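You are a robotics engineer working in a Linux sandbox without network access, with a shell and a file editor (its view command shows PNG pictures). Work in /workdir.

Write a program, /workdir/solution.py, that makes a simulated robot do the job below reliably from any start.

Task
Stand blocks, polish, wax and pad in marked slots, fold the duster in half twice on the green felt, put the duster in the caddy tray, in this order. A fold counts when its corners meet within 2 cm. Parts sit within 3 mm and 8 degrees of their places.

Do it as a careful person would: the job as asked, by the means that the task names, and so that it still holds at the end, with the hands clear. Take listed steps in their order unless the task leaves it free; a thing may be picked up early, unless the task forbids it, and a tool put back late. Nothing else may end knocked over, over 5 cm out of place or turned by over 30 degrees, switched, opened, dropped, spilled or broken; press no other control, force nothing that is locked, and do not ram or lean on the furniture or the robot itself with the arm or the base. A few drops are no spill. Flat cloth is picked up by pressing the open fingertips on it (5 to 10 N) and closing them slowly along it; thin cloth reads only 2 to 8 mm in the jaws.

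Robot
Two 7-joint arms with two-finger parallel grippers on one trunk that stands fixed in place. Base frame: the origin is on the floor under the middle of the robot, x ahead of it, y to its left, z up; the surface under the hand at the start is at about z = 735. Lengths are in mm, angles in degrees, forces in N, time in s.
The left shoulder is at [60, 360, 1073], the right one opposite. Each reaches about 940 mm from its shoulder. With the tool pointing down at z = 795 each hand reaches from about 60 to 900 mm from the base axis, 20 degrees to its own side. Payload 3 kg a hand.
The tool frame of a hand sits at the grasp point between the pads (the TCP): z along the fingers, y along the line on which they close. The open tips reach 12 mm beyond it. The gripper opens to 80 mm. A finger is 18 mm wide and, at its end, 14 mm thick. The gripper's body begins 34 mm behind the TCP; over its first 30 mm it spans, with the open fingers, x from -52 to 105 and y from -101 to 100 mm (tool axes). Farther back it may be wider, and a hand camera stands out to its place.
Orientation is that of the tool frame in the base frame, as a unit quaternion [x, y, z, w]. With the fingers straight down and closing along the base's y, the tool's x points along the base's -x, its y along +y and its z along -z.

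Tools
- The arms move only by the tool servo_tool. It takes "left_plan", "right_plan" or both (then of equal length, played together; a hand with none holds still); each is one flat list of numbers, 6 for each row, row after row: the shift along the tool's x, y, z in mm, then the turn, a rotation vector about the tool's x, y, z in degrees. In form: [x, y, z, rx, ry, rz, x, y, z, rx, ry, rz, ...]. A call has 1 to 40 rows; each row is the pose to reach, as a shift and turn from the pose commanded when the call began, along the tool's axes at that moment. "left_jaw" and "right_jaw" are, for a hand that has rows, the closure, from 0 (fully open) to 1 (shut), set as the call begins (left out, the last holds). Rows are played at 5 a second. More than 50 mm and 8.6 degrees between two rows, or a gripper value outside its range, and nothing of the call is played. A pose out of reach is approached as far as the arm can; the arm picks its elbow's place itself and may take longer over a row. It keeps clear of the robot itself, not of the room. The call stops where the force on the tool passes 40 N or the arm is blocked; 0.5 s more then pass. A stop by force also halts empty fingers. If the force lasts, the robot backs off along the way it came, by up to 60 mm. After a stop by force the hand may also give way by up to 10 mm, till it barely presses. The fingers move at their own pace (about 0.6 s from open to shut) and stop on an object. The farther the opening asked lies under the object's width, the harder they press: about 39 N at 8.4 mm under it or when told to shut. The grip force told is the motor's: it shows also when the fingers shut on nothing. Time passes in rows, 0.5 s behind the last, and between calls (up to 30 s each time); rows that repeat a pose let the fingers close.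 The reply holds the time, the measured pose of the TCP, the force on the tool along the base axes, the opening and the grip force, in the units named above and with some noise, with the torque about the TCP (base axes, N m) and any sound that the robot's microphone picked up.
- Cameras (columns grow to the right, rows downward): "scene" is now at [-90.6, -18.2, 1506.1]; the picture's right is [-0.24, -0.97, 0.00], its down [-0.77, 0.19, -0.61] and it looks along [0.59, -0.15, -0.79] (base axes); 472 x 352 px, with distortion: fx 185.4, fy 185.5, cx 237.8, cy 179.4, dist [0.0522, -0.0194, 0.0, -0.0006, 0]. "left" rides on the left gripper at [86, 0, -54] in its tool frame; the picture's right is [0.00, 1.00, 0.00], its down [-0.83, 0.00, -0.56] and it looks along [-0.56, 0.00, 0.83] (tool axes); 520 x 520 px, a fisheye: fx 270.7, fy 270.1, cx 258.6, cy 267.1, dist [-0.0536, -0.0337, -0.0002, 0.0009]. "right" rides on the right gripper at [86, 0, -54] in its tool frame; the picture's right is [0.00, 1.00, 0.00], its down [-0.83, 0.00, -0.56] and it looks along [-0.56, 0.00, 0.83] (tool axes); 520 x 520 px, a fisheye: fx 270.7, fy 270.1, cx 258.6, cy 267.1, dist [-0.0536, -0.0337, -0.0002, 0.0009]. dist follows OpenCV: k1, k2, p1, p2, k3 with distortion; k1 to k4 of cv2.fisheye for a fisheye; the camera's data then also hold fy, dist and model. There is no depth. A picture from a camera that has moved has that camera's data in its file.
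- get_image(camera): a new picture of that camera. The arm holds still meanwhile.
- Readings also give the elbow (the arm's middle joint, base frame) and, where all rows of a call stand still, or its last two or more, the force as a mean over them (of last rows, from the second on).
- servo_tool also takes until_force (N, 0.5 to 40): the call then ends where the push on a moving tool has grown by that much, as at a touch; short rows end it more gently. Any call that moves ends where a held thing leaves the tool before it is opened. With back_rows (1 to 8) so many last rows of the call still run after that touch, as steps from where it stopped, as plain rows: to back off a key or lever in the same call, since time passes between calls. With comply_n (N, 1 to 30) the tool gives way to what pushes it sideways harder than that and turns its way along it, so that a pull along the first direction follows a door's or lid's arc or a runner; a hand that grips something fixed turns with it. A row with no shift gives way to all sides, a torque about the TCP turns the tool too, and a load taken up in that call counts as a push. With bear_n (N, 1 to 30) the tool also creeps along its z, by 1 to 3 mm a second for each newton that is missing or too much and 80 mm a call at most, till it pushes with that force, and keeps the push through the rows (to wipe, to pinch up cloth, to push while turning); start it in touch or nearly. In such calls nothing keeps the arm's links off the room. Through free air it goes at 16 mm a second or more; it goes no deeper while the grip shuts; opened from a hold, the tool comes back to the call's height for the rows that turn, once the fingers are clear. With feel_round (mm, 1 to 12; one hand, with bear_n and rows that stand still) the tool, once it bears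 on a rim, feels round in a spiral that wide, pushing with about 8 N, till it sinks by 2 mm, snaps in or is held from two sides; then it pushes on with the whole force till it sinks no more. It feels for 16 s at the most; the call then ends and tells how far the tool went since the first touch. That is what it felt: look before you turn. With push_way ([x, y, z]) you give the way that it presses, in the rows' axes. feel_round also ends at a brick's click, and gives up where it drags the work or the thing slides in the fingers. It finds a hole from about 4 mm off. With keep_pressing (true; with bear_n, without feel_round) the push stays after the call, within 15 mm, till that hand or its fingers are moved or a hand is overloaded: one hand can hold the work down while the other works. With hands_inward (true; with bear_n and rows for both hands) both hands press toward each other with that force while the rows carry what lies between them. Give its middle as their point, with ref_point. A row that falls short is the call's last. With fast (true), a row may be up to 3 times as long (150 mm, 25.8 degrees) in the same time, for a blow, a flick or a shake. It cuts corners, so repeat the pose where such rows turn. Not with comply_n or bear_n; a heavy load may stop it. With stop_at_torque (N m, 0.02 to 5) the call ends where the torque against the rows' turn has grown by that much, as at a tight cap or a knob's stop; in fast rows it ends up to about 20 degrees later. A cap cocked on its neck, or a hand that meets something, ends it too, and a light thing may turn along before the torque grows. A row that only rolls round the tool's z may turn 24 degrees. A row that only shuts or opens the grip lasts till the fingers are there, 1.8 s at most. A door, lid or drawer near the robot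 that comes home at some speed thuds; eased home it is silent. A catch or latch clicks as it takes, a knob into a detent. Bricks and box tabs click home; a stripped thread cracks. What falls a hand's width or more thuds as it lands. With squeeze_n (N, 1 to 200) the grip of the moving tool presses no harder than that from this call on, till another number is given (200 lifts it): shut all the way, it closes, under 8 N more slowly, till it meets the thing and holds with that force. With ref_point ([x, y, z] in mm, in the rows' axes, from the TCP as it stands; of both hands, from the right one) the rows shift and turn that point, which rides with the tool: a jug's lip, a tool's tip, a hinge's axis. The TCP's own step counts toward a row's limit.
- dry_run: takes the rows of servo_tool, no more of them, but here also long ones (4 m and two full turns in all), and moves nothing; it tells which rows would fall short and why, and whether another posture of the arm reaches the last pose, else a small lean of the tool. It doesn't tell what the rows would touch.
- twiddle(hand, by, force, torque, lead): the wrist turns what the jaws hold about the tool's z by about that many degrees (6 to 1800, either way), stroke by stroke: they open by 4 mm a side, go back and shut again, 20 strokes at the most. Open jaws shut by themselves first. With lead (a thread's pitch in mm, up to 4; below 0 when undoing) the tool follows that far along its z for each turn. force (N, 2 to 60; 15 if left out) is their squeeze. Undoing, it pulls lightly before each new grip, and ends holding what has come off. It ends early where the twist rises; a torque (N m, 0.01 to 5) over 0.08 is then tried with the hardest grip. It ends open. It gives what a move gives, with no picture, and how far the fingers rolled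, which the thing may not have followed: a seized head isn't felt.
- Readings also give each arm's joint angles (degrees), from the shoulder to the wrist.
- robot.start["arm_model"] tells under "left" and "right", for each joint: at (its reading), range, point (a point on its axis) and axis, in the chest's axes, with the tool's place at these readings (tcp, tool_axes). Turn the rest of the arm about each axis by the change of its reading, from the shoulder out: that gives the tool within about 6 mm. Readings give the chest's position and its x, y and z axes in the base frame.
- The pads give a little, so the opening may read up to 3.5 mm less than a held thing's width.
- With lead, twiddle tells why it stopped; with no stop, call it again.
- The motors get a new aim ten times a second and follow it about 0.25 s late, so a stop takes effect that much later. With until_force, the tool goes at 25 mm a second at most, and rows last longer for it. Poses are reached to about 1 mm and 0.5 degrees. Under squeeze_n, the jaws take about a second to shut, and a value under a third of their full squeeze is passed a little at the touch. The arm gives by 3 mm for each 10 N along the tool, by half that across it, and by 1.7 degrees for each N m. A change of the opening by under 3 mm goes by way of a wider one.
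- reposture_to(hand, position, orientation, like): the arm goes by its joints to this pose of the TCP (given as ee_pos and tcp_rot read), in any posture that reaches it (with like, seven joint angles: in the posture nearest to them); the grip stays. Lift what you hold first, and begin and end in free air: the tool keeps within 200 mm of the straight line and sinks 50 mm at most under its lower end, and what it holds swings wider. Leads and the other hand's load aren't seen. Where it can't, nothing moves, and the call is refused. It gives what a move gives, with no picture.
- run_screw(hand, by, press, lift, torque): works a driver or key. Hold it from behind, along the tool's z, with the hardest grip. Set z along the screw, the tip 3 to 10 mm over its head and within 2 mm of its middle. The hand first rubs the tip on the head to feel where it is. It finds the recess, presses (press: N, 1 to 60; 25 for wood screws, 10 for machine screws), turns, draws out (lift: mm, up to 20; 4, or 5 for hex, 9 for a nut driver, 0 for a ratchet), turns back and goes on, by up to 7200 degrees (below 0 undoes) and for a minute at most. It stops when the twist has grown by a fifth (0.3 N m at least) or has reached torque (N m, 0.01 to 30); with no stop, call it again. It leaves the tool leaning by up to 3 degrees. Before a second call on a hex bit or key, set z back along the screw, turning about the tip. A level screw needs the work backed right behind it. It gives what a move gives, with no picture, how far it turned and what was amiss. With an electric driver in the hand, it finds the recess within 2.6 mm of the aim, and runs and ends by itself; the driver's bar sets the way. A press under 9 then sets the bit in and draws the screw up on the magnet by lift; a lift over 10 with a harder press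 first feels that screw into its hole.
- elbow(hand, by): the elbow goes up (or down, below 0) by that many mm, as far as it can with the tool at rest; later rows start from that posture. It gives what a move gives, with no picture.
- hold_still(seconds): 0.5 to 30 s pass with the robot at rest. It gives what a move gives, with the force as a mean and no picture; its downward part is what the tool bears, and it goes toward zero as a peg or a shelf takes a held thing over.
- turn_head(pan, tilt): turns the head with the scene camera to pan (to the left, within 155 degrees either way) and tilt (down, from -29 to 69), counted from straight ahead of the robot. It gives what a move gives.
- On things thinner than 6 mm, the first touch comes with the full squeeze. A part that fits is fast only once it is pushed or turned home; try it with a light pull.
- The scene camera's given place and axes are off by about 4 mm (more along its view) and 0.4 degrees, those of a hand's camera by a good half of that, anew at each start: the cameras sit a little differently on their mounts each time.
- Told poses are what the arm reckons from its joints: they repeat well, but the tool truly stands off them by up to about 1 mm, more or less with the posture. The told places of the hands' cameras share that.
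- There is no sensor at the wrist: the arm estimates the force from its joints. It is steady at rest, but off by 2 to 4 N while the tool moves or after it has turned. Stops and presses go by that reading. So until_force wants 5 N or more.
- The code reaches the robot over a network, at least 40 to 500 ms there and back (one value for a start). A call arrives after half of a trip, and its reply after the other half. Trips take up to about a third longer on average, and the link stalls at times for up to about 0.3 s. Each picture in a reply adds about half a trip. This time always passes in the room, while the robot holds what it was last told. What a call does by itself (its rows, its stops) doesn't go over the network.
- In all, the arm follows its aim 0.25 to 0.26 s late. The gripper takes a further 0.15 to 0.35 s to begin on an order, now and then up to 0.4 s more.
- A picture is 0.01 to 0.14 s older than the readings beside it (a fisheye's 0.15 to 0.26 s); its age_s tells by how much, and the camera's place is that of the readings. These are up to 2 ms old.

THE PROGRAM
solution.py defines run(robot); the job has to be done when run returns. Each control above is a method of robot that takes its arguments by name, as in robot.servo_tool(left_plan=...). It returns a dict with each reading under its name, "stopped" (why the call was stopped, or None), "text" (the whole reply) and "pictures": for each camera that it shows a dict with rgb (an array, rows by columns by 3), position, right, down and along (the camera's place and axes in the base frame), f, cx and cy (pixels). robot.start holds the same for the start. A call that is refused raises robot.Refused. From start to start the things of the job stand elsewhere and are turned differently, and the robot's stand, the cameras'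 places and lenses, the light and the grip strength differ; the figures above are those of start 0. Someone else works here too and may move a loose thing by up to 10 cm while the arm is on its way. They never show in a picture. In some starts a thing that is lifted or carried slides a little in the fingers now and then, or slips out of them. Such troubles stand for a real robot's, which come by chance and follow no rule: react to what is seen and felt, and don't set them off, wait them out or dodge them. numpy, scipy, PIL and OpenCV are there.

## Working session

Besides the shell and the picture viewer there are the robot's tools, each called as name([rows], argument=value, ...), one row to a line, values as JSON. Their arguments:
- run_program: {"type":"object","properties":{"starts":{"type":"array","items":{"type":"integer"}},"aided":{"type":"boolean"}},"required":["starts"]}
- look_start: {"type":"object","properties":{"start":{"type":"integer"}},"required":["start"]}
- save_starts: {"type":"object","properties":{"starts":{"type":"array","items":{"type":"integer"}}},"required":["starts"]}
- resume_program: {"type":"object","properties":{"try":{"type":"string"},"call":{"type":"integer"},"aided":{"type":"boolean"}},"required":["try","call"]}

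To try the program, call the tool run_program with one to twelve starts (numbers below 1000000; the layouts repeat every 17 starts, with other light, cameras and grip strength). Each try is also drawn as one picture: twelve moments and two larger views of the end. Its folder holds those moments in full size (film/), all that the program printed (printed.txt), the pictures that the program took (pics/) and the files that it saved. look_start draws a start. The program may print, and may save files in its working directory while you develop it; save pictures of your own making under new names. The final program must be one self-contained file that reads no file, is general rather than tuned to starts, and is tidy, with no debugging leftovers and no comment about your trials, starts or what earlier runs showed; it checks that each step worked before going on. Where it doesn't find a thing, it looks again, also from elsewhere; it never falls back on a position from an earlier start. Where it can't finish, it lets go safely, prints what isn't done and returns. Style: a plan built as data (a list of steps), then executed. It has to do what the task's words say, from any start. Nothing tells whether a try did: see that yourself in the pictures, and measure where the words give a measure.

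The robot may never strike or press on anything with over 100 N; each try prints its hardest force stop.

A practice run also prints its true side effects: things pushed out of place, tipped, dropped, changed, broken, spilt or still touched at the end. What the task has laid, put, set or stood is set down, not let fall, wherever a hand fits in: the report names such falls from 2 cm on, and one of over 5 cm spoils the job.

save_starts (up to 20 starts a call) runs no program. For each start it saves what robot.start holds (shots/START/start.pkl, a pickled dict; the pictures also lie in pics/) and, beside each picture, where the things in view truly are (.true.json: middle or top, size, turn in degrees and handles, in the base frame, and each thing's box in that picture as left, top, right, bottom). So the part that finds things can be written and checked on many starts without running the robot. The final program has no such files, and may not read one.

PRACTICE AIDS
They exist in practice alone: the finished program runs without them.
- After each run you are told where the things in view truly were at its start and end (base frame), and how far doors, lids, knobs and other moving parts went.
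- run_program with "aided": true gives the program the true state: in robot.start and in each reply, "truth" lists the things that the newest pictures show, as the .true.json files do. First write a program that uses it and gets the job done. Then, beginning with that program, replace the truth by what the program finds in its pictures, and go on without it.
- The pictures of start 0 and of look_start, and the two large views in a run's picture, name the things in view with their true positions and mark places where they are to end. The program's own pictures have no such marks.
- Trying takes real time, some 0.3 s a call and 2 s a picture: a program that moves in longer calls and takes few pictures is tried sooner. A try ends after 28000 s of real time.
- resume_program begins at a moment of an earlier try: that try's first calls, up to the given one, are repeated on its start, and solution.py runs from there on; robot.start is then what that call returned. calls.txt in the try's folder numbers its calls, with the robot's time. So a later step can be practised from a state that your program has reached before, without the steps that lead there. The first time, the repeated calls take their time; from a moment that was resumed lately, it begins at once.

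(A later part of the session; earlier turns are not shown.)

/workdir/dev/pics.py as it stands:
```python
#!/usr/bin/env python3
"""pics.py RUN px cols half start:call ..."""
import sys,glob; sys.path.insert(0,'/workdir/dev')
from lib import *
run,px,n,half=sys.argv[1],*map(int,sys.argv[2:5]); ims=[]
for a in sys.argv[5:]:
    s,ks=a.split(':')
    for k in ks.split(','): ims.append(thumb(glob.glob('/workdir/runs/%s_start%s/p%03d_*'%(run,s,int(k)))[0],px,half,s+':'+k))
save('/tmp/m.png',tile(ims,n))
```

View /tmp/m.png

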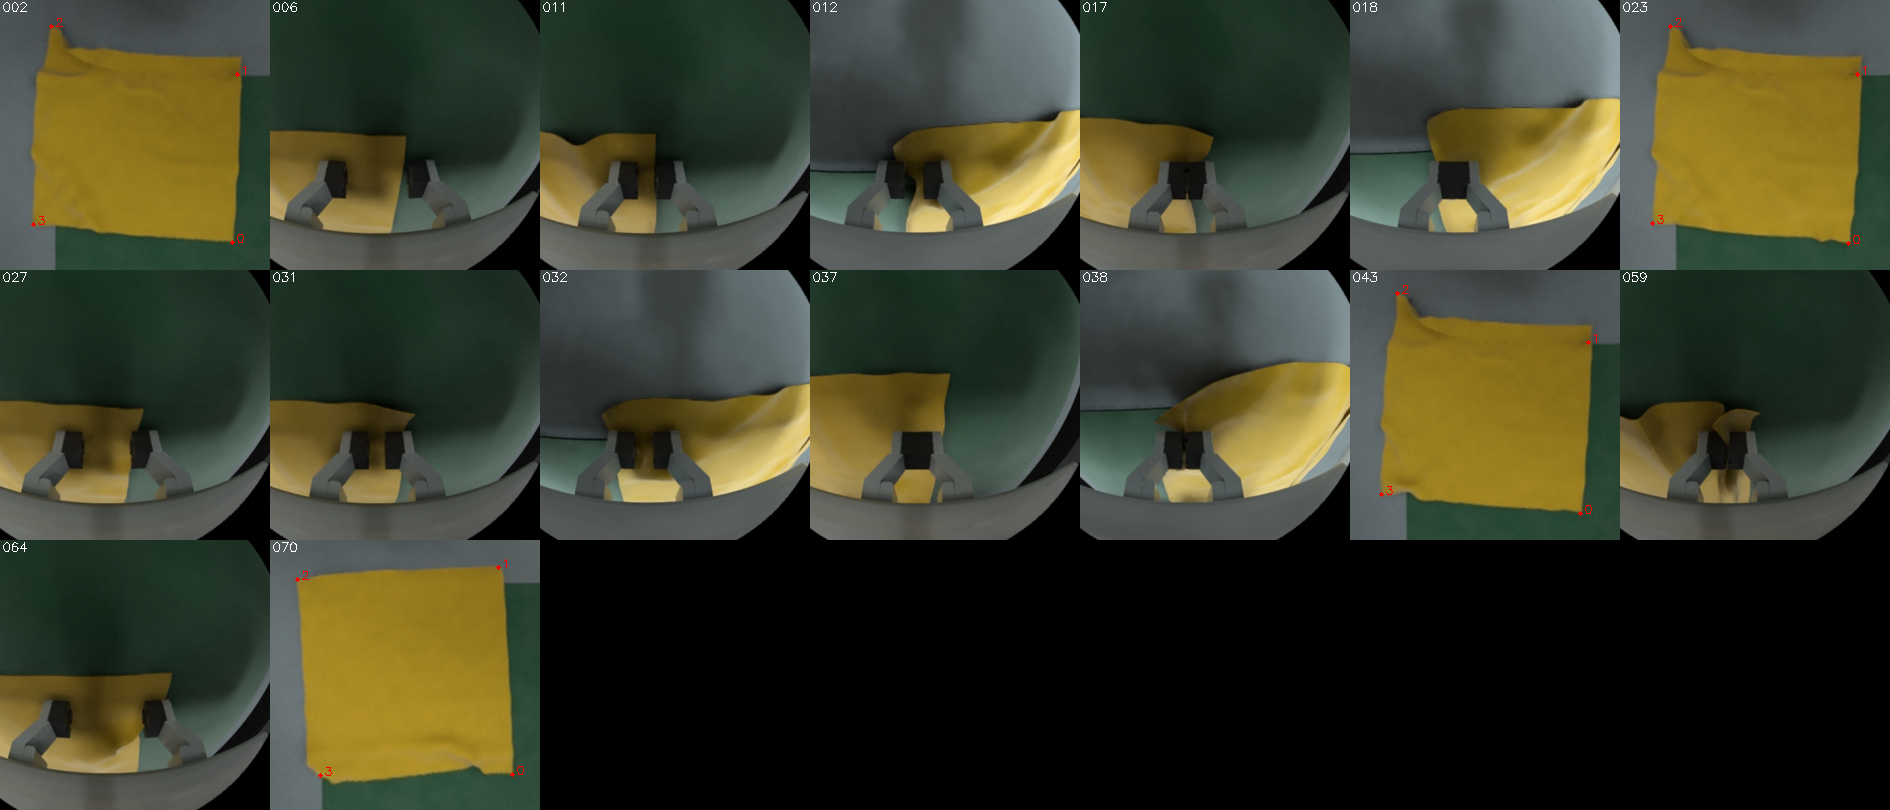

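```bash
cd /workdir/dev; grep -h "stop:" ../runs/097_start76/log.txt | awk -F'[][ ]' '$2>200' | cut -c1-330 | head -5;  grep -h "stop:" ../runs/097_start82/log.txt | awk -F'[][ ]' '$2>200' | cut -c1-330 | head -4; grep -h "stop:" ../runs/097_start81/log.txt | awk -F'[][ ]' '$2==271' | cut -c1-330;  for s in 76 80 82 83 84; do grep -h "stop:.*meet" ../runs/096_start$s/log.txt | cut -c1-330| head -2; done; ./pics.py 097 380 5 235 76:263 78:219 81:291 82:242,286 85:314 79:263 84:328 83:203 78:299
```

```text
[223 417s w824]    stop:  ['left hand out of reach, approached as far as the arm can: row 8 (row 8: the arm would meet the other arm; short by 4.0 mm and 2.0 degrees)'] [645.  11. 930.] 79.5/0N [ 31  35   1  88  -5  63 -25] [-119  -44  143  120   50   33  -78]
[226 423s w843]    stop:  ['left hand out of reach, approached as far as the arm can: row 8 (row 8: the arm would meet the other arm; short by 4.0 mm and 0.0 degrees)'] [539.  30. 997.] 79.5/0N [ 14  16  20 107   1  67  34] [-119  -44  143  120   50   33  -78]
[233 438s w919]    stop: row 7 (left hand): the arm was blocked (arm near the other arm) [] [599.   5. 752.] 0.0/30N [  7  50  27 101 -35  38 -60] [-119  -44  143  120   50   33  -78]
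[236 443s w937]    stop:  ['left hand out of reach, approached as far as the arm can: row 3 (row 3: the arm would meet the other arm; short by 4.0 mm and 4.0 degrees)'] [593.  -5. 890.] 80.0/0N [ -5  40  45 102 -37  54 -40] [-119  -44  143  120   50   33  -78]
[239 450s w970]    stop:  ['left hand out of reach, approached as far as the arm can: row 8 (row 8: the arm would meet the other arm; short by 5.0 mm and 0.0 degrees)'] [539.  33. 999.] 80.0/0N [ 13  16  21 108   1  67  33] [-119  -44  143  120   50   33  -78]
[211 427s w764]    stop:  ['left hand out of reach, approached as far as the arm can: row 6 (row 6: the arm would meet the other arm; short by 8.0 mm and 4.0 degrees)'] [646.  33. 912.] 79.9/0N [ 17  34  16  94 -15  57 -37] [-119  -45  143  117   49   34  -75]
[214 433s w787]    stop:  ['left hand out of reach, approached as far as the arm can: row 7 (row 7: the arm would meet the other arm; short by 9.0 mm and 0.0 degrees)'] [ 499.   83. 1000.] 79.9/0N [  8   6  23 122   4  63  29] [-119  -45  143  117   49   35  -75]
[218 441s w813]    stop:  ['left hand out of reach, approached as far as the arm can: row 3 (row 3: the arm would meet the other arm; short by 18.0 mm and 0.0 degrees)'] [552.  44. 870.] 44.0/0N [ 15  24  17 120 -12  38 -74] [-119  -45  143  117   49   35  -75]
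[220 444s w823]    stop:  ['left hand out of reach, approached as far as the arm can: row 1 (row 1: the arm would meet the other arm; short by 8.0 mm and 7.0 degrees)'] [552.  45. 871.] 79.9/0N [ 15  24  17 120 -12  38 -74] [-119  -45  143  117   49   35  -75]
[271 508s w1018]    stop: row 7 (left hand): the arm was blocked (arm near the other arm) [] [598.   8. 751.] 0.0/21N [  7  50  28 101 -36  38 -60] [-119  -44  143  120   50   34  -77]
[257 490s w837]    stop:  ['left hand out of reach, approached as far as the arm can: row 21 (row 21: the arm would meet the other arm; short by 4.0 mm and 0.0 degrees)'] [664.  60. 813.] 1.9/44N [ 582. -104.  810.] 1.8/44N [-13  56  48  94 -50  54 -64] [-102  -47  128  116   54   45  -70]
[394 772s w1603]    stop:  ['left hand out of reach, approached as far as the arm can: row 10 (row 10: the arm would meet the other arm; short by 9.0 mm and 2.0 degrees)'] [ 412.  -55. 1024.] 2.9/44N [ 473. -192. 1021.] 2.4/44N [-60  -7 108 123   8  55 -23] [  4 -15  18 142   6  52 -98]
[426 900s w1808]    stop:  ['left hand out of reach, approached as far as the arm can: row 11 (row 11: the arm would meet the other arm; short by 11.0 mm and 2.0 degrees)'] [ 367.  -52. 1022.] 2.0/45N [ 452. -219. 1018.] 1.8/45N [ 43  -2  10 129   1  53 -12] [ -17  -23   36  147   17   53 -111]
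[276 589s w1034]    stop:  ['right hand out of reach, approached as far as the arm can: row 28 (row 28: the arm would meet the other arm; short by 7.0 mm and 0.0 degrees)'] [621. 181. 755.] 1.5/41N [706.  13. 762.] 1.9/41N [-127  -46  146  113   45   35  -73] [ -4  78  57  68 -64  65 -63]
[362 852s w1730]    stop:  ['right hand out of reach, approached as far as the arm can: row 2 (row 2: the arm would meet the other arm; short by 10.0 mm and 0.0 degrees)'] [484.  75. 870.] 43.9/0N [-124  -30  146  145   60   19 -124] [  7  34  41 113 -31  45 -29]
[364 855s w1740]    stop:  ['right hand out of reach, approached as far as the arm can: row 1 (row 1: the arm would meet the other arm; short by 6.0 mm and 0.0 degrees)'] [484.  75. 870.] 43.9/0N [-124  -30  146  145   60   19 -124] [  7  34  41 113 -31  45 -29]
[321 659s w1066]    stop:  ['left hand out of reach, approached as far as the arm can: row 9 (row 9: the arm would meet the other arm; short by 8.0 mm and 1.0 degrees)'] [ 404.  -28. 1025.] 1.7/42N [ 472. -194. 1024.] 1.7/41N [ 60  -2 -11 128  -1  54 -20] [ -25  -20   46  142   18   54 -105]
```

View /tmp/m.png

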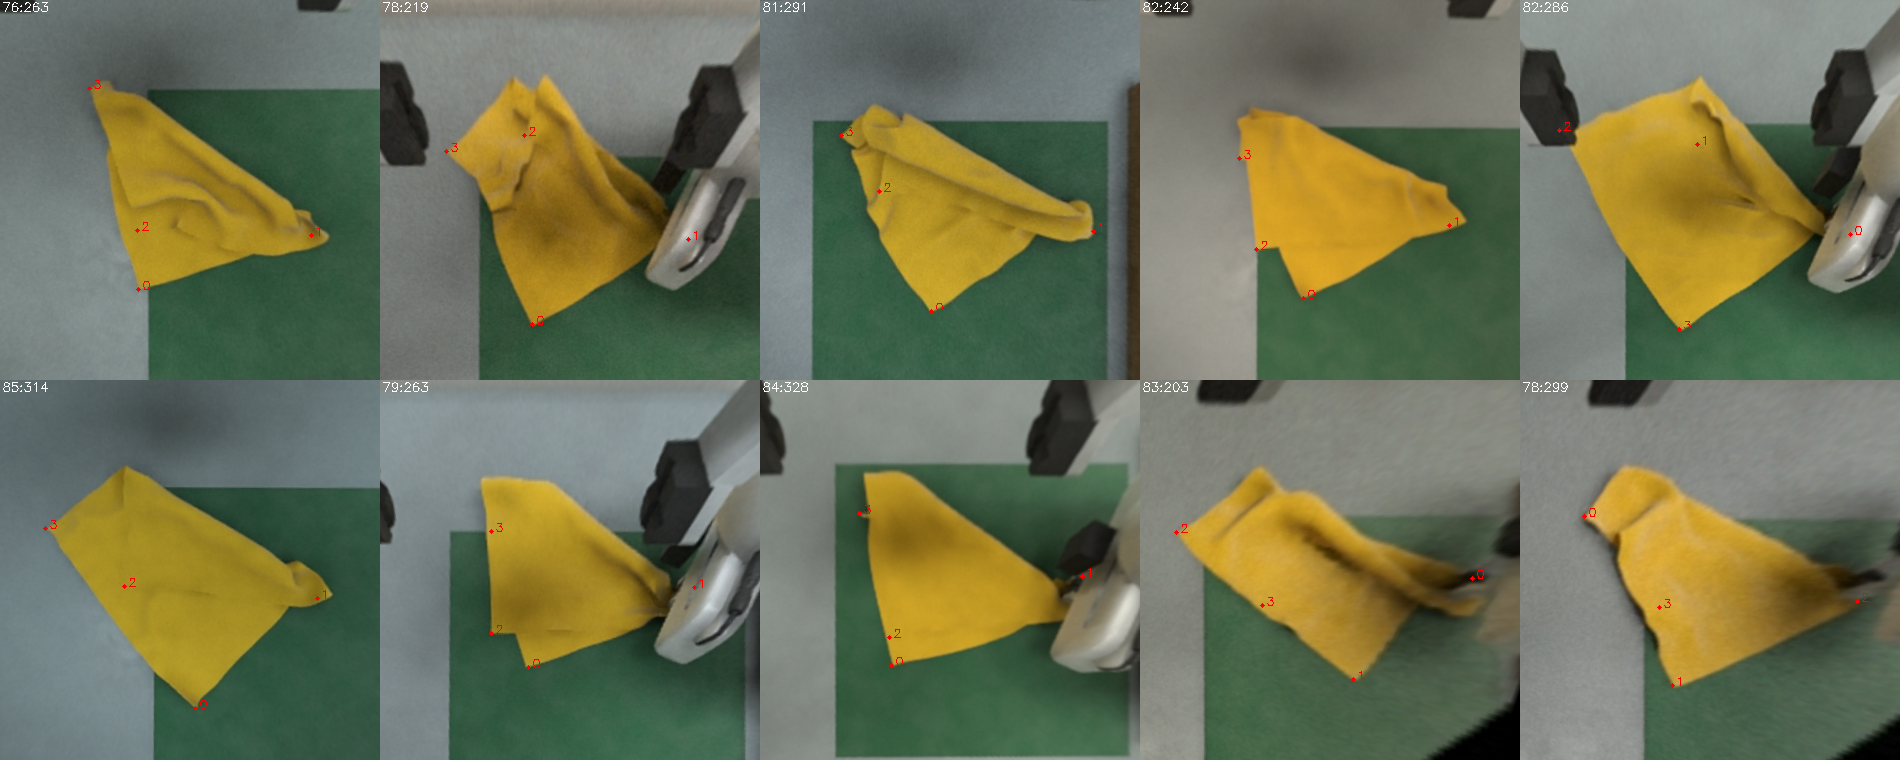

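```bash
cd /workdir; wc dev/src/*.py
```

```text
   114    334   3025 dev/src/10_base.py
   236   1451  11980 dev/src/20_view.py
   260   1891  14989 dev/src/25_parts.py
   105    628   5601 dev/src/30_caddy.py
   223   1136  10085 dev/src/40_arms.py
   286   1818  15953 dev/src/50_bench.py
   322   2094  18825 dev/src/55_stand.py
   181   1038   9044 dev/src/60_outline.py
   139    881   7474 dev/src/62_cloth_hands.py
   292   1747  15250 dev/src/65_duster.py
    44    197   1710 dev/src/90_plan.py
  2202  13215 113936 total
```

```bash
cd /workdir/dev; cat src/65_duster.py
```

```text
# ---------------------------------------------------------------- folding the duster

class Folder:
    """Spreads the duster on the felt, folds it and puts it away."""
    HALF = DUSTER_SIDE / 2
    CROSSING = (-75.0, 15.0)  # where on the felt the two folds cross

    def __init__(self, arms, bench):
        self.arms, self.bench, self.hands = arms, bench, ClothHands(arms, bench)
        self.misses = []

    def spot(self, x, y):
        return self.bench.felt((x, y, 0.0))[:2]

    def floor(self, x, y):
        """A spot of the place for spreading: between the arms and far out, since near a shoulder they press roughly."""
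        return np.array([min(self.spot(112, 0)[0], 600.0) + x, y])

    def stand_by(self, hand):
        goal = tool_pose((420, 470 * SIDE[hand] - 80, TABLE_Z + 250))
        if not self.arms.is_at(hand, goal):
            self.arms.travel({hand: goal})
            self.arms.ease(hand, goal)

    def outline(self, views):
        bench = self.bench
        spots = bench.ground(bench.felt.place[:2] + grid(np.arange(-300, 400, 2), np.arange(-520, 460, 2)))
        return Outline(views, spots + 2 * UP, bench.clouds().values())

    def look(self, place):
        """The duster's outline, seen from over the place, and from further ones while it isn't seen whole."""
        views = []
        for hand, eye in (("right", place), ("left", self.spot(110, 230)), ("right", self.spot(40, -200))):
            self.stand_by(OTHER[hand])
            self.arms.ease(hand)
            views.append(self.bench.view_from(hand, Pose(at(eye, FELT_Z), np.eye(3)), (-20, 0, 335), pitch=12.0))
            outline = self.outline(views)
            if outline.is_whole and norm(outline.points.mean(0) - eye) < 200:
                break
        if outline.share < 0.05:
            raise StepFailed("the duster is nowhere to be seen")
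        return outline

    def look_past(self, holder):
        """The duster's outline as the free hand sees it."""
        return self.outline([self.bench.view_from(OTHER[holder], self.bench.felt, (-70, 25 - 70 * SIDE[holder], 330))])

    def spread(self):
        """Lays the duster out by the corners of an edge till it lies flat. Where none shows, one is brought out first."""
        passes = 0
        for _ in range(20):
            outline = self.look(self.floor(0, 0))
            if outline.is_flat and passes:
                return
            tools = self.best_of(self.edge_pinches(outline)) if outline.share > 0.55 and passes < 3 else {}
            passes = passes + 1 if tools else 1
            if self.take(tools) if tools else self.bring_out_edge(outline):
                self.lay_by_edge()
            self.set_down()
        raise StepFailed("the duster would not lie flat")

    def bring_out_edge(self, outline):
        """Gets the hands to the two corners of an edge, and tells whether that worked.

        Hung up by its rim and laid down, the cloth trails a corner. Stretched by that, it trails the next one.
        """
        tools = self.best_of(self.rim_pinches(outline))
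        if not tools:
            return False
        (hand,) = tools
        keeper = OTHER[hand]
        self.stand_by(keeper)
        return (self.take(tools) and self.draw_out(hand) and self.take_corner(keeper, self.trailing_pinches)
                and self.lay_across(hand) and self.take_corner(hand, self.next_pinches))

    def take_corner(self, hand, pinches):
        """The free hand takes a corner of the cloth that the other one holds. Tells whether that worked."""
        holder = OTHER[hand]
        return any(self.take(self.best_of(pinches(self.look_past(holder), hand, self.arms.pose(holder).place[:2])))
                   for _ in range(2))

    def rim_pinches(self, outline):
        """Merits and tools for one hand: smooth places by the rim.

        On a cloth that lies smooth they are a hand's width from a corner, and both fingers stand well inside the rim,
        where they take the upper layer only.
        """
        rim, tips = outline.rim, np.array([corner.tip for corner in outline.corners])
        smooth = outline.read(outline.creases, outline.points).mean() < 0.15
        for point, along in zip(rim[::4], unit(np.roll(rim, -14, 0) - np.roll(rim, 14, 0))[::4]):
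            tool = tool_pose(at(point + (42 if smooth else 19) * across(along), 0.0), wrap(heading(along) + 90, 180))
            patch = tool(at(grid(np.arange(-15, 16, 5), np.arange(-35, 36, 5)), 0.0))
            merit = (min(outline.depth(patch[3]).min(), 10) / 10 - 4 * outline.read(outline.creases, patch).mean()
                     - smooth * abs(norm(tips - point).min() - 85) / 25 - point[0] / 150 - self.missed(tool.place[:2]))
            yield from ((merit, {"left": tool}), (merit - 0.5, {"right": tool}))

    def trailing_pinches(self, outline, hand, held):
        """Merits and tools for the hand: the corners farthest from where the cloth is held, by their far edge."""
        for corner in outline.corners:
            distance, side = norm(corner.tip - held), -SIDE[hand]
            if distance > 215:
                for merit, tools in self.end_pinches(outline, hand, corner.tip, corner.edge(side), side):
                    yield merit + 40 * corner.likeness + distance, tools

    def next_pinches(self, outline, hand, held):
        """Merits and tools for the hand: corners whose near edge runs to the corner that is held."""
        for corner in outline.corners:
            to_held, along = held - corner.tip, corner.edge(SIDE[hand])
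            if 190 < norm(to_held) < 320 and along @ unit(to_held) > 0.8:
                for merit, tools in self.end_pinches(outline, hand, corner.tip, along, SIDE[hand]):
                    yield merit + 80 * corner.likeness - abs(norm(to_held) - 266), tools

    def edge_pinches(self, outline):
        """Merits and tools for both hands: the corners of a near side."""
        for left, right in outline.near_sides():
            along = unit(right.tip - left.tip)
            ends = [self.best_of(self.end_pinches(outline, hand, corner.tip, along * SIDE[hand], SIDE[hand]))
                    for hand, corner in zip(HANDS, (left, right))]
            if all(ends):
                yield left.likeness + right.likeness - along[1], ends[0] | ends[1]

    def end_pinches(self, outline, hand, tip, along, side):
        """Merits and tools by the tip of an edge, which has the cloth on its left (side 1) or its right (side -1)."""
        inset, inward = grid(np.arange(26, 44, 4), np.arange(12, 54, 4)).reshape(-1, 2), side * across(along)
        spots = tip + inset @ [along, inward]
        outer, inner = (outline.depth(spots + finger * inward) for finger in (-27, 27))
        costs = inset[:, 0] + 4 * abs(outer - 5) + 4 * np.maximum(14 - inner, 0) + 20 * self.missed(spots)
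        return [(-cost, {hand: tool_pose(at(spot, 0.0), heading(along))}) for spot, cost in zip(spots, costs) if cost < 130]

    def missed(self, places):
        """How often a pinch has missed at about these places."""
        return sum(norm(places - miss) < 9.0 for miss in self.misses)

    def best_of(self, choices):
        """The tools of the highest merit that have room."""
        return next((tools for _, tools in sorted(choices, key=lambda choice: -choice[0])
                     if all(self.hands.has_room(hand, tool) for hand, tool in tools.items())), {})

    def take(self, tools):
        """Pinches up the cloth. Tells whether that worked; if not, the hands are lifted off."""
        if not tools or self.hands.pinch(tools):
            return bool(tools)
        self.misses += [tool.place[:2] for hand, tool in tools.items() if not self.hands.holds(hand)]
        self.hands.release(list(tools))
        return False

    def hang_up(self):
        middle, gap, axis = self.hands.span()
        return (self.hands.carry(hand_pair(middle, FELT_Z + 150, gap, axis))
                and self.hands.carry(hand_pair(self.floor(-200, 0), FELT_Z + 310, gap), 20.0))

    def lay_out(self, end, towards, gap, drop):
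        """Lays down the cloth that hangs from both hands, drawing it along a heading till they are at the end."""
        def tools_at(distance, z):
            return hand_pair(end + (distance - drop - 35) * way(towards), z, gap, towards - 90)

        return self.hands.lay(tools_at, drop)

    def lay_across(self, hand):
        """Lays down the cloth that the hands hold across it. That hand lets go and draws back the upper half."""
        fold = Pose(at(self.floor(40, -40 * SIDE[hand]), FELT_Z), spin(-25 * SIDE[hand]))
        if not (self.hang_up() and self.lay_out(fold.place[:2], -25 * SIDE[hand], self.hands.span()[1] + 18.0, 240.0)):
            return False
        self.hands.release([hand], 30 * fold.axes[:2, 0])
        self.draw_back(hand, fold)
        return True

    def draw_back(self, hand, fold):
        start, end = (fold @ tool_pose((x, 25 * SIDE[hand], 0), -90 * SIDE[hand]) for x in (-105, 30))
        self.hands.stroke(hand, start, end.place - start.place)

    def lay_by_edge(self):
        """Lays the cloth down taut and drags it on a little, which draws out what is tucked under its trailing edge."""
        hands = self.hands
        if self.hang_up():
            gap = hands.tauten()
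            if self.lay_out(self.floor(75, 0), 0.0, gap, 270.0) and hands.carry(hand_pair(self.floor(125, 0), FELT_Z + 19, gap)):
                hands.release(HANDS, (30, 0))

    def draw_out(self, hand):
        """Hangs up the cloth by the hand that holds it and lays it out long. Tells whether the hand kept hold."""
        arms, hands = self.arms, self.hands
        start, towards = (self.floor(-85, self.spot(0, -65)[1]), 90.0) if hand == "left" else (self.spot(-150, 150), -43.0)

        def tools_at(distance, z):
            return {hand: tool_pose(at(start + distance * way(towards), z), towards + 180)}

        lifted = arms.pose(hand).at_height(max(arms.pose(hand).place[2], FELT_Z + 260))
        return hands.carry({hand: lifted}, 20.0) and hands.carry(tools_at(0, FELT_Z + 410), 25.0) and hands.lay(tools_at, 375.0)

    def back_off(self, hand):
        """Takes an empty hand straight away from the other one, then to its own side."""
        _, gap, axis = self.hands.span()
        if gap < 260:
            self.arms.move({hand: self.arms.pose(hand).shifted(at(way(axis), 0.0) * SIDE[hand] * (gap - 260))})
        self.stand_by(hand)

    def set_down(self):
        """Lays the cloth down if a hand holds it, and lets go."""
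        for hand in self.hands.holders()[:1]:
            if self.arms.pose(hand).place[2] > FELT_Z + 32:
                self.hands.release([OTHER[hand]])
                self.back_off(OTHER[hand])
                self.draw_out(hand)
        shut = [hand for hand in HANDS if self.arms.opening(hand) < 17.0]
        if shut:
            self.hands.release(shut)
        self.back_off("left")

    def fold_once(self):
        """Both hands lift the cloth by its middle line and lay it down doubled. The right one keeps hold."""
        hands, outline = self.hands, self.look(self.floor(0, 0))
        if not outline.is_flat:
            raise StepFailed("the duster no longer lies flat")
        left, right = map(outline.on_rim, outline.rung(self.HALF))
        middle, gap, axis = (left + right) / 2, norm(right - left) - 13.0, heading(right - left)

        def tools_at(distance, z):
            return hand_pair(self.spot(*self.CROSSING) + (self.HALF + 35 - distance, 0), z, gap)

        if not (hands.pinch(hand_pair(middle, 0.0, gap - 4.0, axis))
                and hands.carry(hand_pair(middle, FELT_Z + 120, gap, axis))
                and hands.carry(tools_at(0, FELT_Z + 185)) and hands.lay(tools_at, self.HALF)):
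            raise StepFailed("the hands did not keep hold of the duster")
        hands.release(["left"], 35 * way(180))
        if not self.look_past("right").is_halved:
            raise StepFailed("the corners of the first fold do not meet")

    def fold_twice(self):
        """The right hand takes its end of the first fold in an arc to the other end, which rolls its half over."""
        pivot = self.spot(*self.CROSSING)
        length = norm(self.arms.pose("right").place[:2] - pivot)

        def tool(angle):
            height = np.interp(angle, (0, 8, 25, 60, 110, 158, 178), (0, 30, 60, 60, 30, 22, 4))
            radius = np.sqrt(length ** 2 - height ** 2) + np.interp(angle, (0, 30, 135, 178), (0, -6, -6, 8))
            return tool_pose(at(pivot + radius * way(angle - 90), FELT_Z + 19 + height), 90 + 0.8 * angle)

        self.stand_by("left")
        if self.arms.follow({"right": [tool(angle) for angle in np.linspace(0, 178, 25)[1:]]}):
            raise StepFailed("the hand did not keep hold of the duster")
        self.hands.release(["right"], 35 * way(180))
        self.square_up()

    def square_up(self):
        """Draws the duster a little way by its second fold, which evens its layers, and checks its corners."""
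        for _ in range(3):
            outline = self.look(self.spot(10, 40))
            if not outline.is_quartered(slack=12.0):
                break
            fold = self.second_fold(outline)
            if self.draw(fold, [fold @ tool_pose((0, -35, 40)), fold @ tool_pose((0, -55, 23))]):
                break
        if not self.look(self.spot(10, 0)).is_quartered():
            raise StepFailed("the corners of the second fold do not meet")

    def second_fold(self, outline):
        middle, yaw = outline.right_edge()
        return Pose(self.bench.ground(middle), spin(yaw))

    def draw(self, fold, route, onward=(0.0, 0.0)):
        """Takes the duster by the fold, draws it low through the poses and lets go. Tells whether it came along."""
        hands = self.hands
        came = hands.scoop("right", fold) and hands.carry_along("right", [fold @ tool_pose((0, -10, 48)), *route])
        if came:
            hands.release(["right"], onward)
        self.set_down()
        return came

    def look_into_tray(self):
        self.stand_by("left")
        view = self.bench.view_from("right", self.bench.caddy, (10, 0, 260), pitch=10.0)
        self.bench.track_caddy(view)
        return self.outline([view])

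    def put_away(self):
        """Draws the folded duster over the rim into the tray, and again if it is left behind still folded."""
        for _ in range(5):
            outline = self.look_into_tray()
            tray = self.bench.caddy @ Pose(Caddy.TRAY, np.eye(3))
            offsets = tray.inverse(at(outline.points, 0.0))[:, :2]
            inside = outline.share > 0.1 and (abs(offsets) < Caddy.TRAY_SIZE / 2).all()
            outline = outline if inside else self.look(self.spot(10, 0))
            if not outline.is_quartered():
                raise StepFailed("the duster has come unfolded")
            if inside:
                return
            fold = self.second_fold(outline)
            route = [tray @ tool_pose((0, y, z)) for y, z in ((170, 59), (60, 59), (-10, 44), (-65, 21))
                     if y < tray.inverse(fold.place)[1] - 20]
            self.draw(fold, route, -20 * tray.axes[:2, 1])
        raise StepFailed("the hand did not keep hold of the duster")
```

```bash
cd /workdir/dev; cat src/62_cloth_hands.py; cat src/90_plan.py
```

```text
# ---------------------------------------------------------------- holding cloth

def hand_pair(middle, z, gap, axis=-90.0, pitch=0.0):
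    """Both tools back to back on a line that runs from the left one towards axis, their jaws closing across it."""
    return {hand: tool_pose(at(middle[:2] - SIDE[hand] * gap / 2 * way(axis), z), axis + 90 - 90 * SIDE[hand], pitch)
            for hand in HANDS}


class ClothHands:
    """Takes hold of cloth, moves it and lets it go. Tools are given as a pose for each hand that takes part."""
    OPENING = 44.0
    # The stages of a scoop: how far the outer fingertip is past the fold, its height, the opening and the hand's lean.
    SCOOP = ((-5, 1, 72, 7), (5, 1, 62, 8), (9, 5.5, 48, 18), (13, 11, 36, 26), (17, 16, 24, 32), (22, 20, 14, 32),
             (26, 21, 5, 32))

    def __init__(self, arms, bench):
        self.arms, self.bench = arms, bench

    def holds(self, hand, thickest=16.0):
        return 1.1 < self.arms.opening(hand) < thickest

    def holders(self):
        return [hand for hand in HANDS if self.holds(hand)]

    def span(self):
        """The middle between the hands, how far they are apart and the heading from the left to the right one."""
        left, right = (self.arms.pose(hand).place for hand in HANDS)
        return (left + right) / 2, norm((right - left)[:2]), heading(right - left)

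    def hovering(self, tool, gap):
        """The tool's pose with the fingertips that far over the ground."""
        tips = tool(at(grid((-9, 9), (-36, 0, 36)), TIP))
        return tool.shifted((gap + (self.bench.ground(tips) - tips)[..., 2].max()) * UP)

    def has_room(self, hand, tool):
        """Whether the hand can pinch there: clear of other things, and not near its shoulder, where it presses roughly."""
        tool = self.hovering(tool, 4.0)
        return (norm((tool.place - SHOULDER[hand])[:2]) > 455 and self.bench.fits(hand, tool, self.OPENING)
                and hand_clearance(tool, self.OPENING, self.bench.others()) > 12.0)

    def reach(self, tools, gap):
        """Brings open hands over their places, each from its own side, and down to gap. Tells if they got there."""
        arms = self.arms
        apart = np.subtract(*(tools.get(hand, arms.pose(hand)).place[:2] for hand in HANDS))
        aside = at(unit(apart), 0.0) * max(270.0 - norm(apart), 0.0) / len(tools)
        above = {hand: tool.at_height(TRAVEL_Z) for hand, tool in tools.items()}
        if not arms.travel({hand: tool.shifted(SIDE[hand] * aside) for hand, tool in above.items()}, self.OPENING):
            return False
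        arms.follow({hand: line(arms.pose(hand), above[hand]) + line(above[hand], self.hovering(tool, gap + 24), 25.0)
                     + [self.hovering(tool, gap + extra) for extra in (12, 4, 0, 0)]
                     for hand, tool in tools.items()}, squeeze_n=200)
        return all(arms.is_at(hand, self.hovering(tool, gap)) for hand, tool in tools.items())

    def shut(self, hands):
        self.arms.grip(hands, 5.0)
        self.arms.grip(hands, 0.0, 4)
        return all(map(self.holds, hands))

    def pinch(self, tools):
        """Presses the open fingertips on flat cloth and closes them bit by bit. Tells whether all hands hold it."""
        arms = self.arms
        if not self.reach(tools, 5.0):
            return False
        misread = max(-np.dot(arms.readings[f"{hand}_contact_force"], tool.axes[:, 2]) for hand, tool in tools.items())
        trying = tools
        for press, widths in ((6.0, (36, 29, 22)), (8.0, (36, 29, 22, 15)), (9.0, (36, 29, 22, 15, 8))):
            if trying is not tools:
                arms.move(trying)
                arms.grip(trying, self.OPENING)
            press += float(np.clip(misread, 0.0, 4.0))
            if arms.grip(trying, None, 5, bear_n=press) or any(arms.grip(trying, width, bear_n=press) for width in widths):
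                return False
            arms.move({hand: arms.pose(hand).shifted(5.0 * UP) for hand in trying})
            self.shut(trying)
            trying = {hand: self.hovering(tools[hand], 8.0) for hand in trying if not self.holds(hand, 5.0)}
            if not trying:
                break
        return all(map(self.holds, tools))

    def stroke(self, hand, tool, shift):
        """Draws the upper layer of the cloth along under the shut fingertips."""
        arms = self.arms
        if self.reach({hand: tool}, 5.0):
            arms.grip([hand], 0.0)
            if not arms.grip([hand], None, 5, bear_n=5.0):
                arms.follow({hand: line(arms.pose(hand), arms.pose(hand).shifted(shift), 9.0)}, bear_n=5.0)
        arms.travel({hand: arms.pose(hand).at_height(TRAVEL_Z)}, self.OPENING)

    def scoop(self, hand, fold):
        """Takes a fold that runs along the x of that frame, the cloth towards its y. Tells whether the jaws hold it.

        The outer finger turns the fold up while the hand leans over it, so that the inner one drags no layer.
        """
        arms = self.arms
        stages = [(fold @ tool_pose((0, inward, height)) @ Pose(np.zeros(3), turn((-lean, 0, 0)))
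                   @ Pose(np.array([0, opening / 2, -TIP]), np.eye(3)), opening)
                  for inward, height, opening, lean in self.SCOOP]
        start, widest = stages[0]
        if not (all(self.bench.fits(hand, tool.shifted(5 * UP), opening) for tool, opening in stages)
                and arms.travel({hand: start.shifted(120 * UP)}, widest)):
            return False
        arms.move({hand: start.shifted(20 * UP)}, 25.0, squeeze_n=200)
        for tool, opening in stages:
            arms.move({hand: tool}, 7.0, opening)
        if not self.shut([hand]):
            arms.move({hand: arms.pose(hand).shifted(30 * UP)})
        return self.holds(hand)

    def carry(self, tools, step=15.0):
        """Moves hands that hold the cloth. Tells whether they all got there with it."""
        for _ in range(4):
            stopped = self.arms.move(tools, step)
            if not stopped or not all(map(self.holds, tools)):
                break
        return not stopped and all(map(self.holds, tools))

    def carry_along(self, hand, route):
        return all(self.carry({hand: tool}, 14.0) for tool in route)

    def tauten(self):
        """Draws the hands apart till the cloth pulls on them, and eases off. Gives how far apart they are then."""
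        middle, _, axis = self.span()
        self.arms.move(hand_pair(middle, middle[2], DUSTER_SIDE, axis), 2.5, until_force=5.0)
        gap = self.span()[1] - 5.0
        self.arms.move(hand_pair(middle, middle[2], gap, axis))
        return gap

    def lay(self, tools_at, drop):
        """Lays cloth that hangs down by drop, drawing it along. tools_at(distance, z) gives the poses that far on."""
        return all(self.carry(tools_at(distance, FELT_Z + height), step)
                   for distance, height, step in ((0, drop + 12, 15), (70, drop - 37, 10), (drop + 35, 19, 12)))

    def release(self, hands, onward=(0.0, 0.0)):
        """Opens the jaws and lifts them out with a stroke onward, which tips over what they held."""
        arms = self.arms
        arms.grip(hands, max(20.0, *map(arms.opening, hands)), 3)
        aside = {hand: arms.pose(hand).shifted(at(onward, 19.0)) for hand in hands}
        arms.follow({hand: line(arms.pose(hand), tool, 8.0) + line(tool, tool.at_height(max(tool.place[2], TRAVEL_Z)), 25.0)
                     for hand, tool in aside.items()})
# ---------------------------------------------------------------- the plan

@dataclass
class Step:
    name: str
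    action: Callable[[], None]  # checks its own result and raises StepFailed where that is amiss
    back: int = 0               # how many steps before it have to be done again after it has failed


def build_plan(bench, stander, folder):
    return [
        Step("find the felt and the caddy", bench.find_furniture),
        Step("stand the sanding blocks in their slots", partial(stander.stand, BLOCKS)),
        *(Step(f"stand the {part.name} in its slot", partial(stander.stand, [part])) for part in (POLISH, WAX, PAD)),
        Step("spread the duster on the felt", folder.spread),
        Step("fold the duster in half", folder.fold_once, back=1),
        Step("fold the duster in half again", folder.fold_twice, back=2),
        Step("put the duster in the tray", folder.put_away, back=3),
    ]


def execute(plan, recover, retries=6):
    """Does the steps in their order, going back after a failure. Gives the steps that are left undone."""
    index = 0
    while index < len(plan) and retries >= 0:
        step = plan[index]
        try:
            step.action()
            print(f"Done: {step.name}.")
            index += 1
        except StepFailed as failure:
            print(f"Failed to {step.name}: {failure}.")
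            recover()
            index, retries = index - step.back, retries - 1
    return plan[index:]


def run(robot):
    arms = Arms(robot)
    bench = Bench(arms)
    folder = Folder(arms, bench)
    for step in execute(build_plan(bench, Stander(arms, bench), folder), folder.set_down):
        print(f"Not done: {step.name}.")
    arms.park(*HANDS)
```

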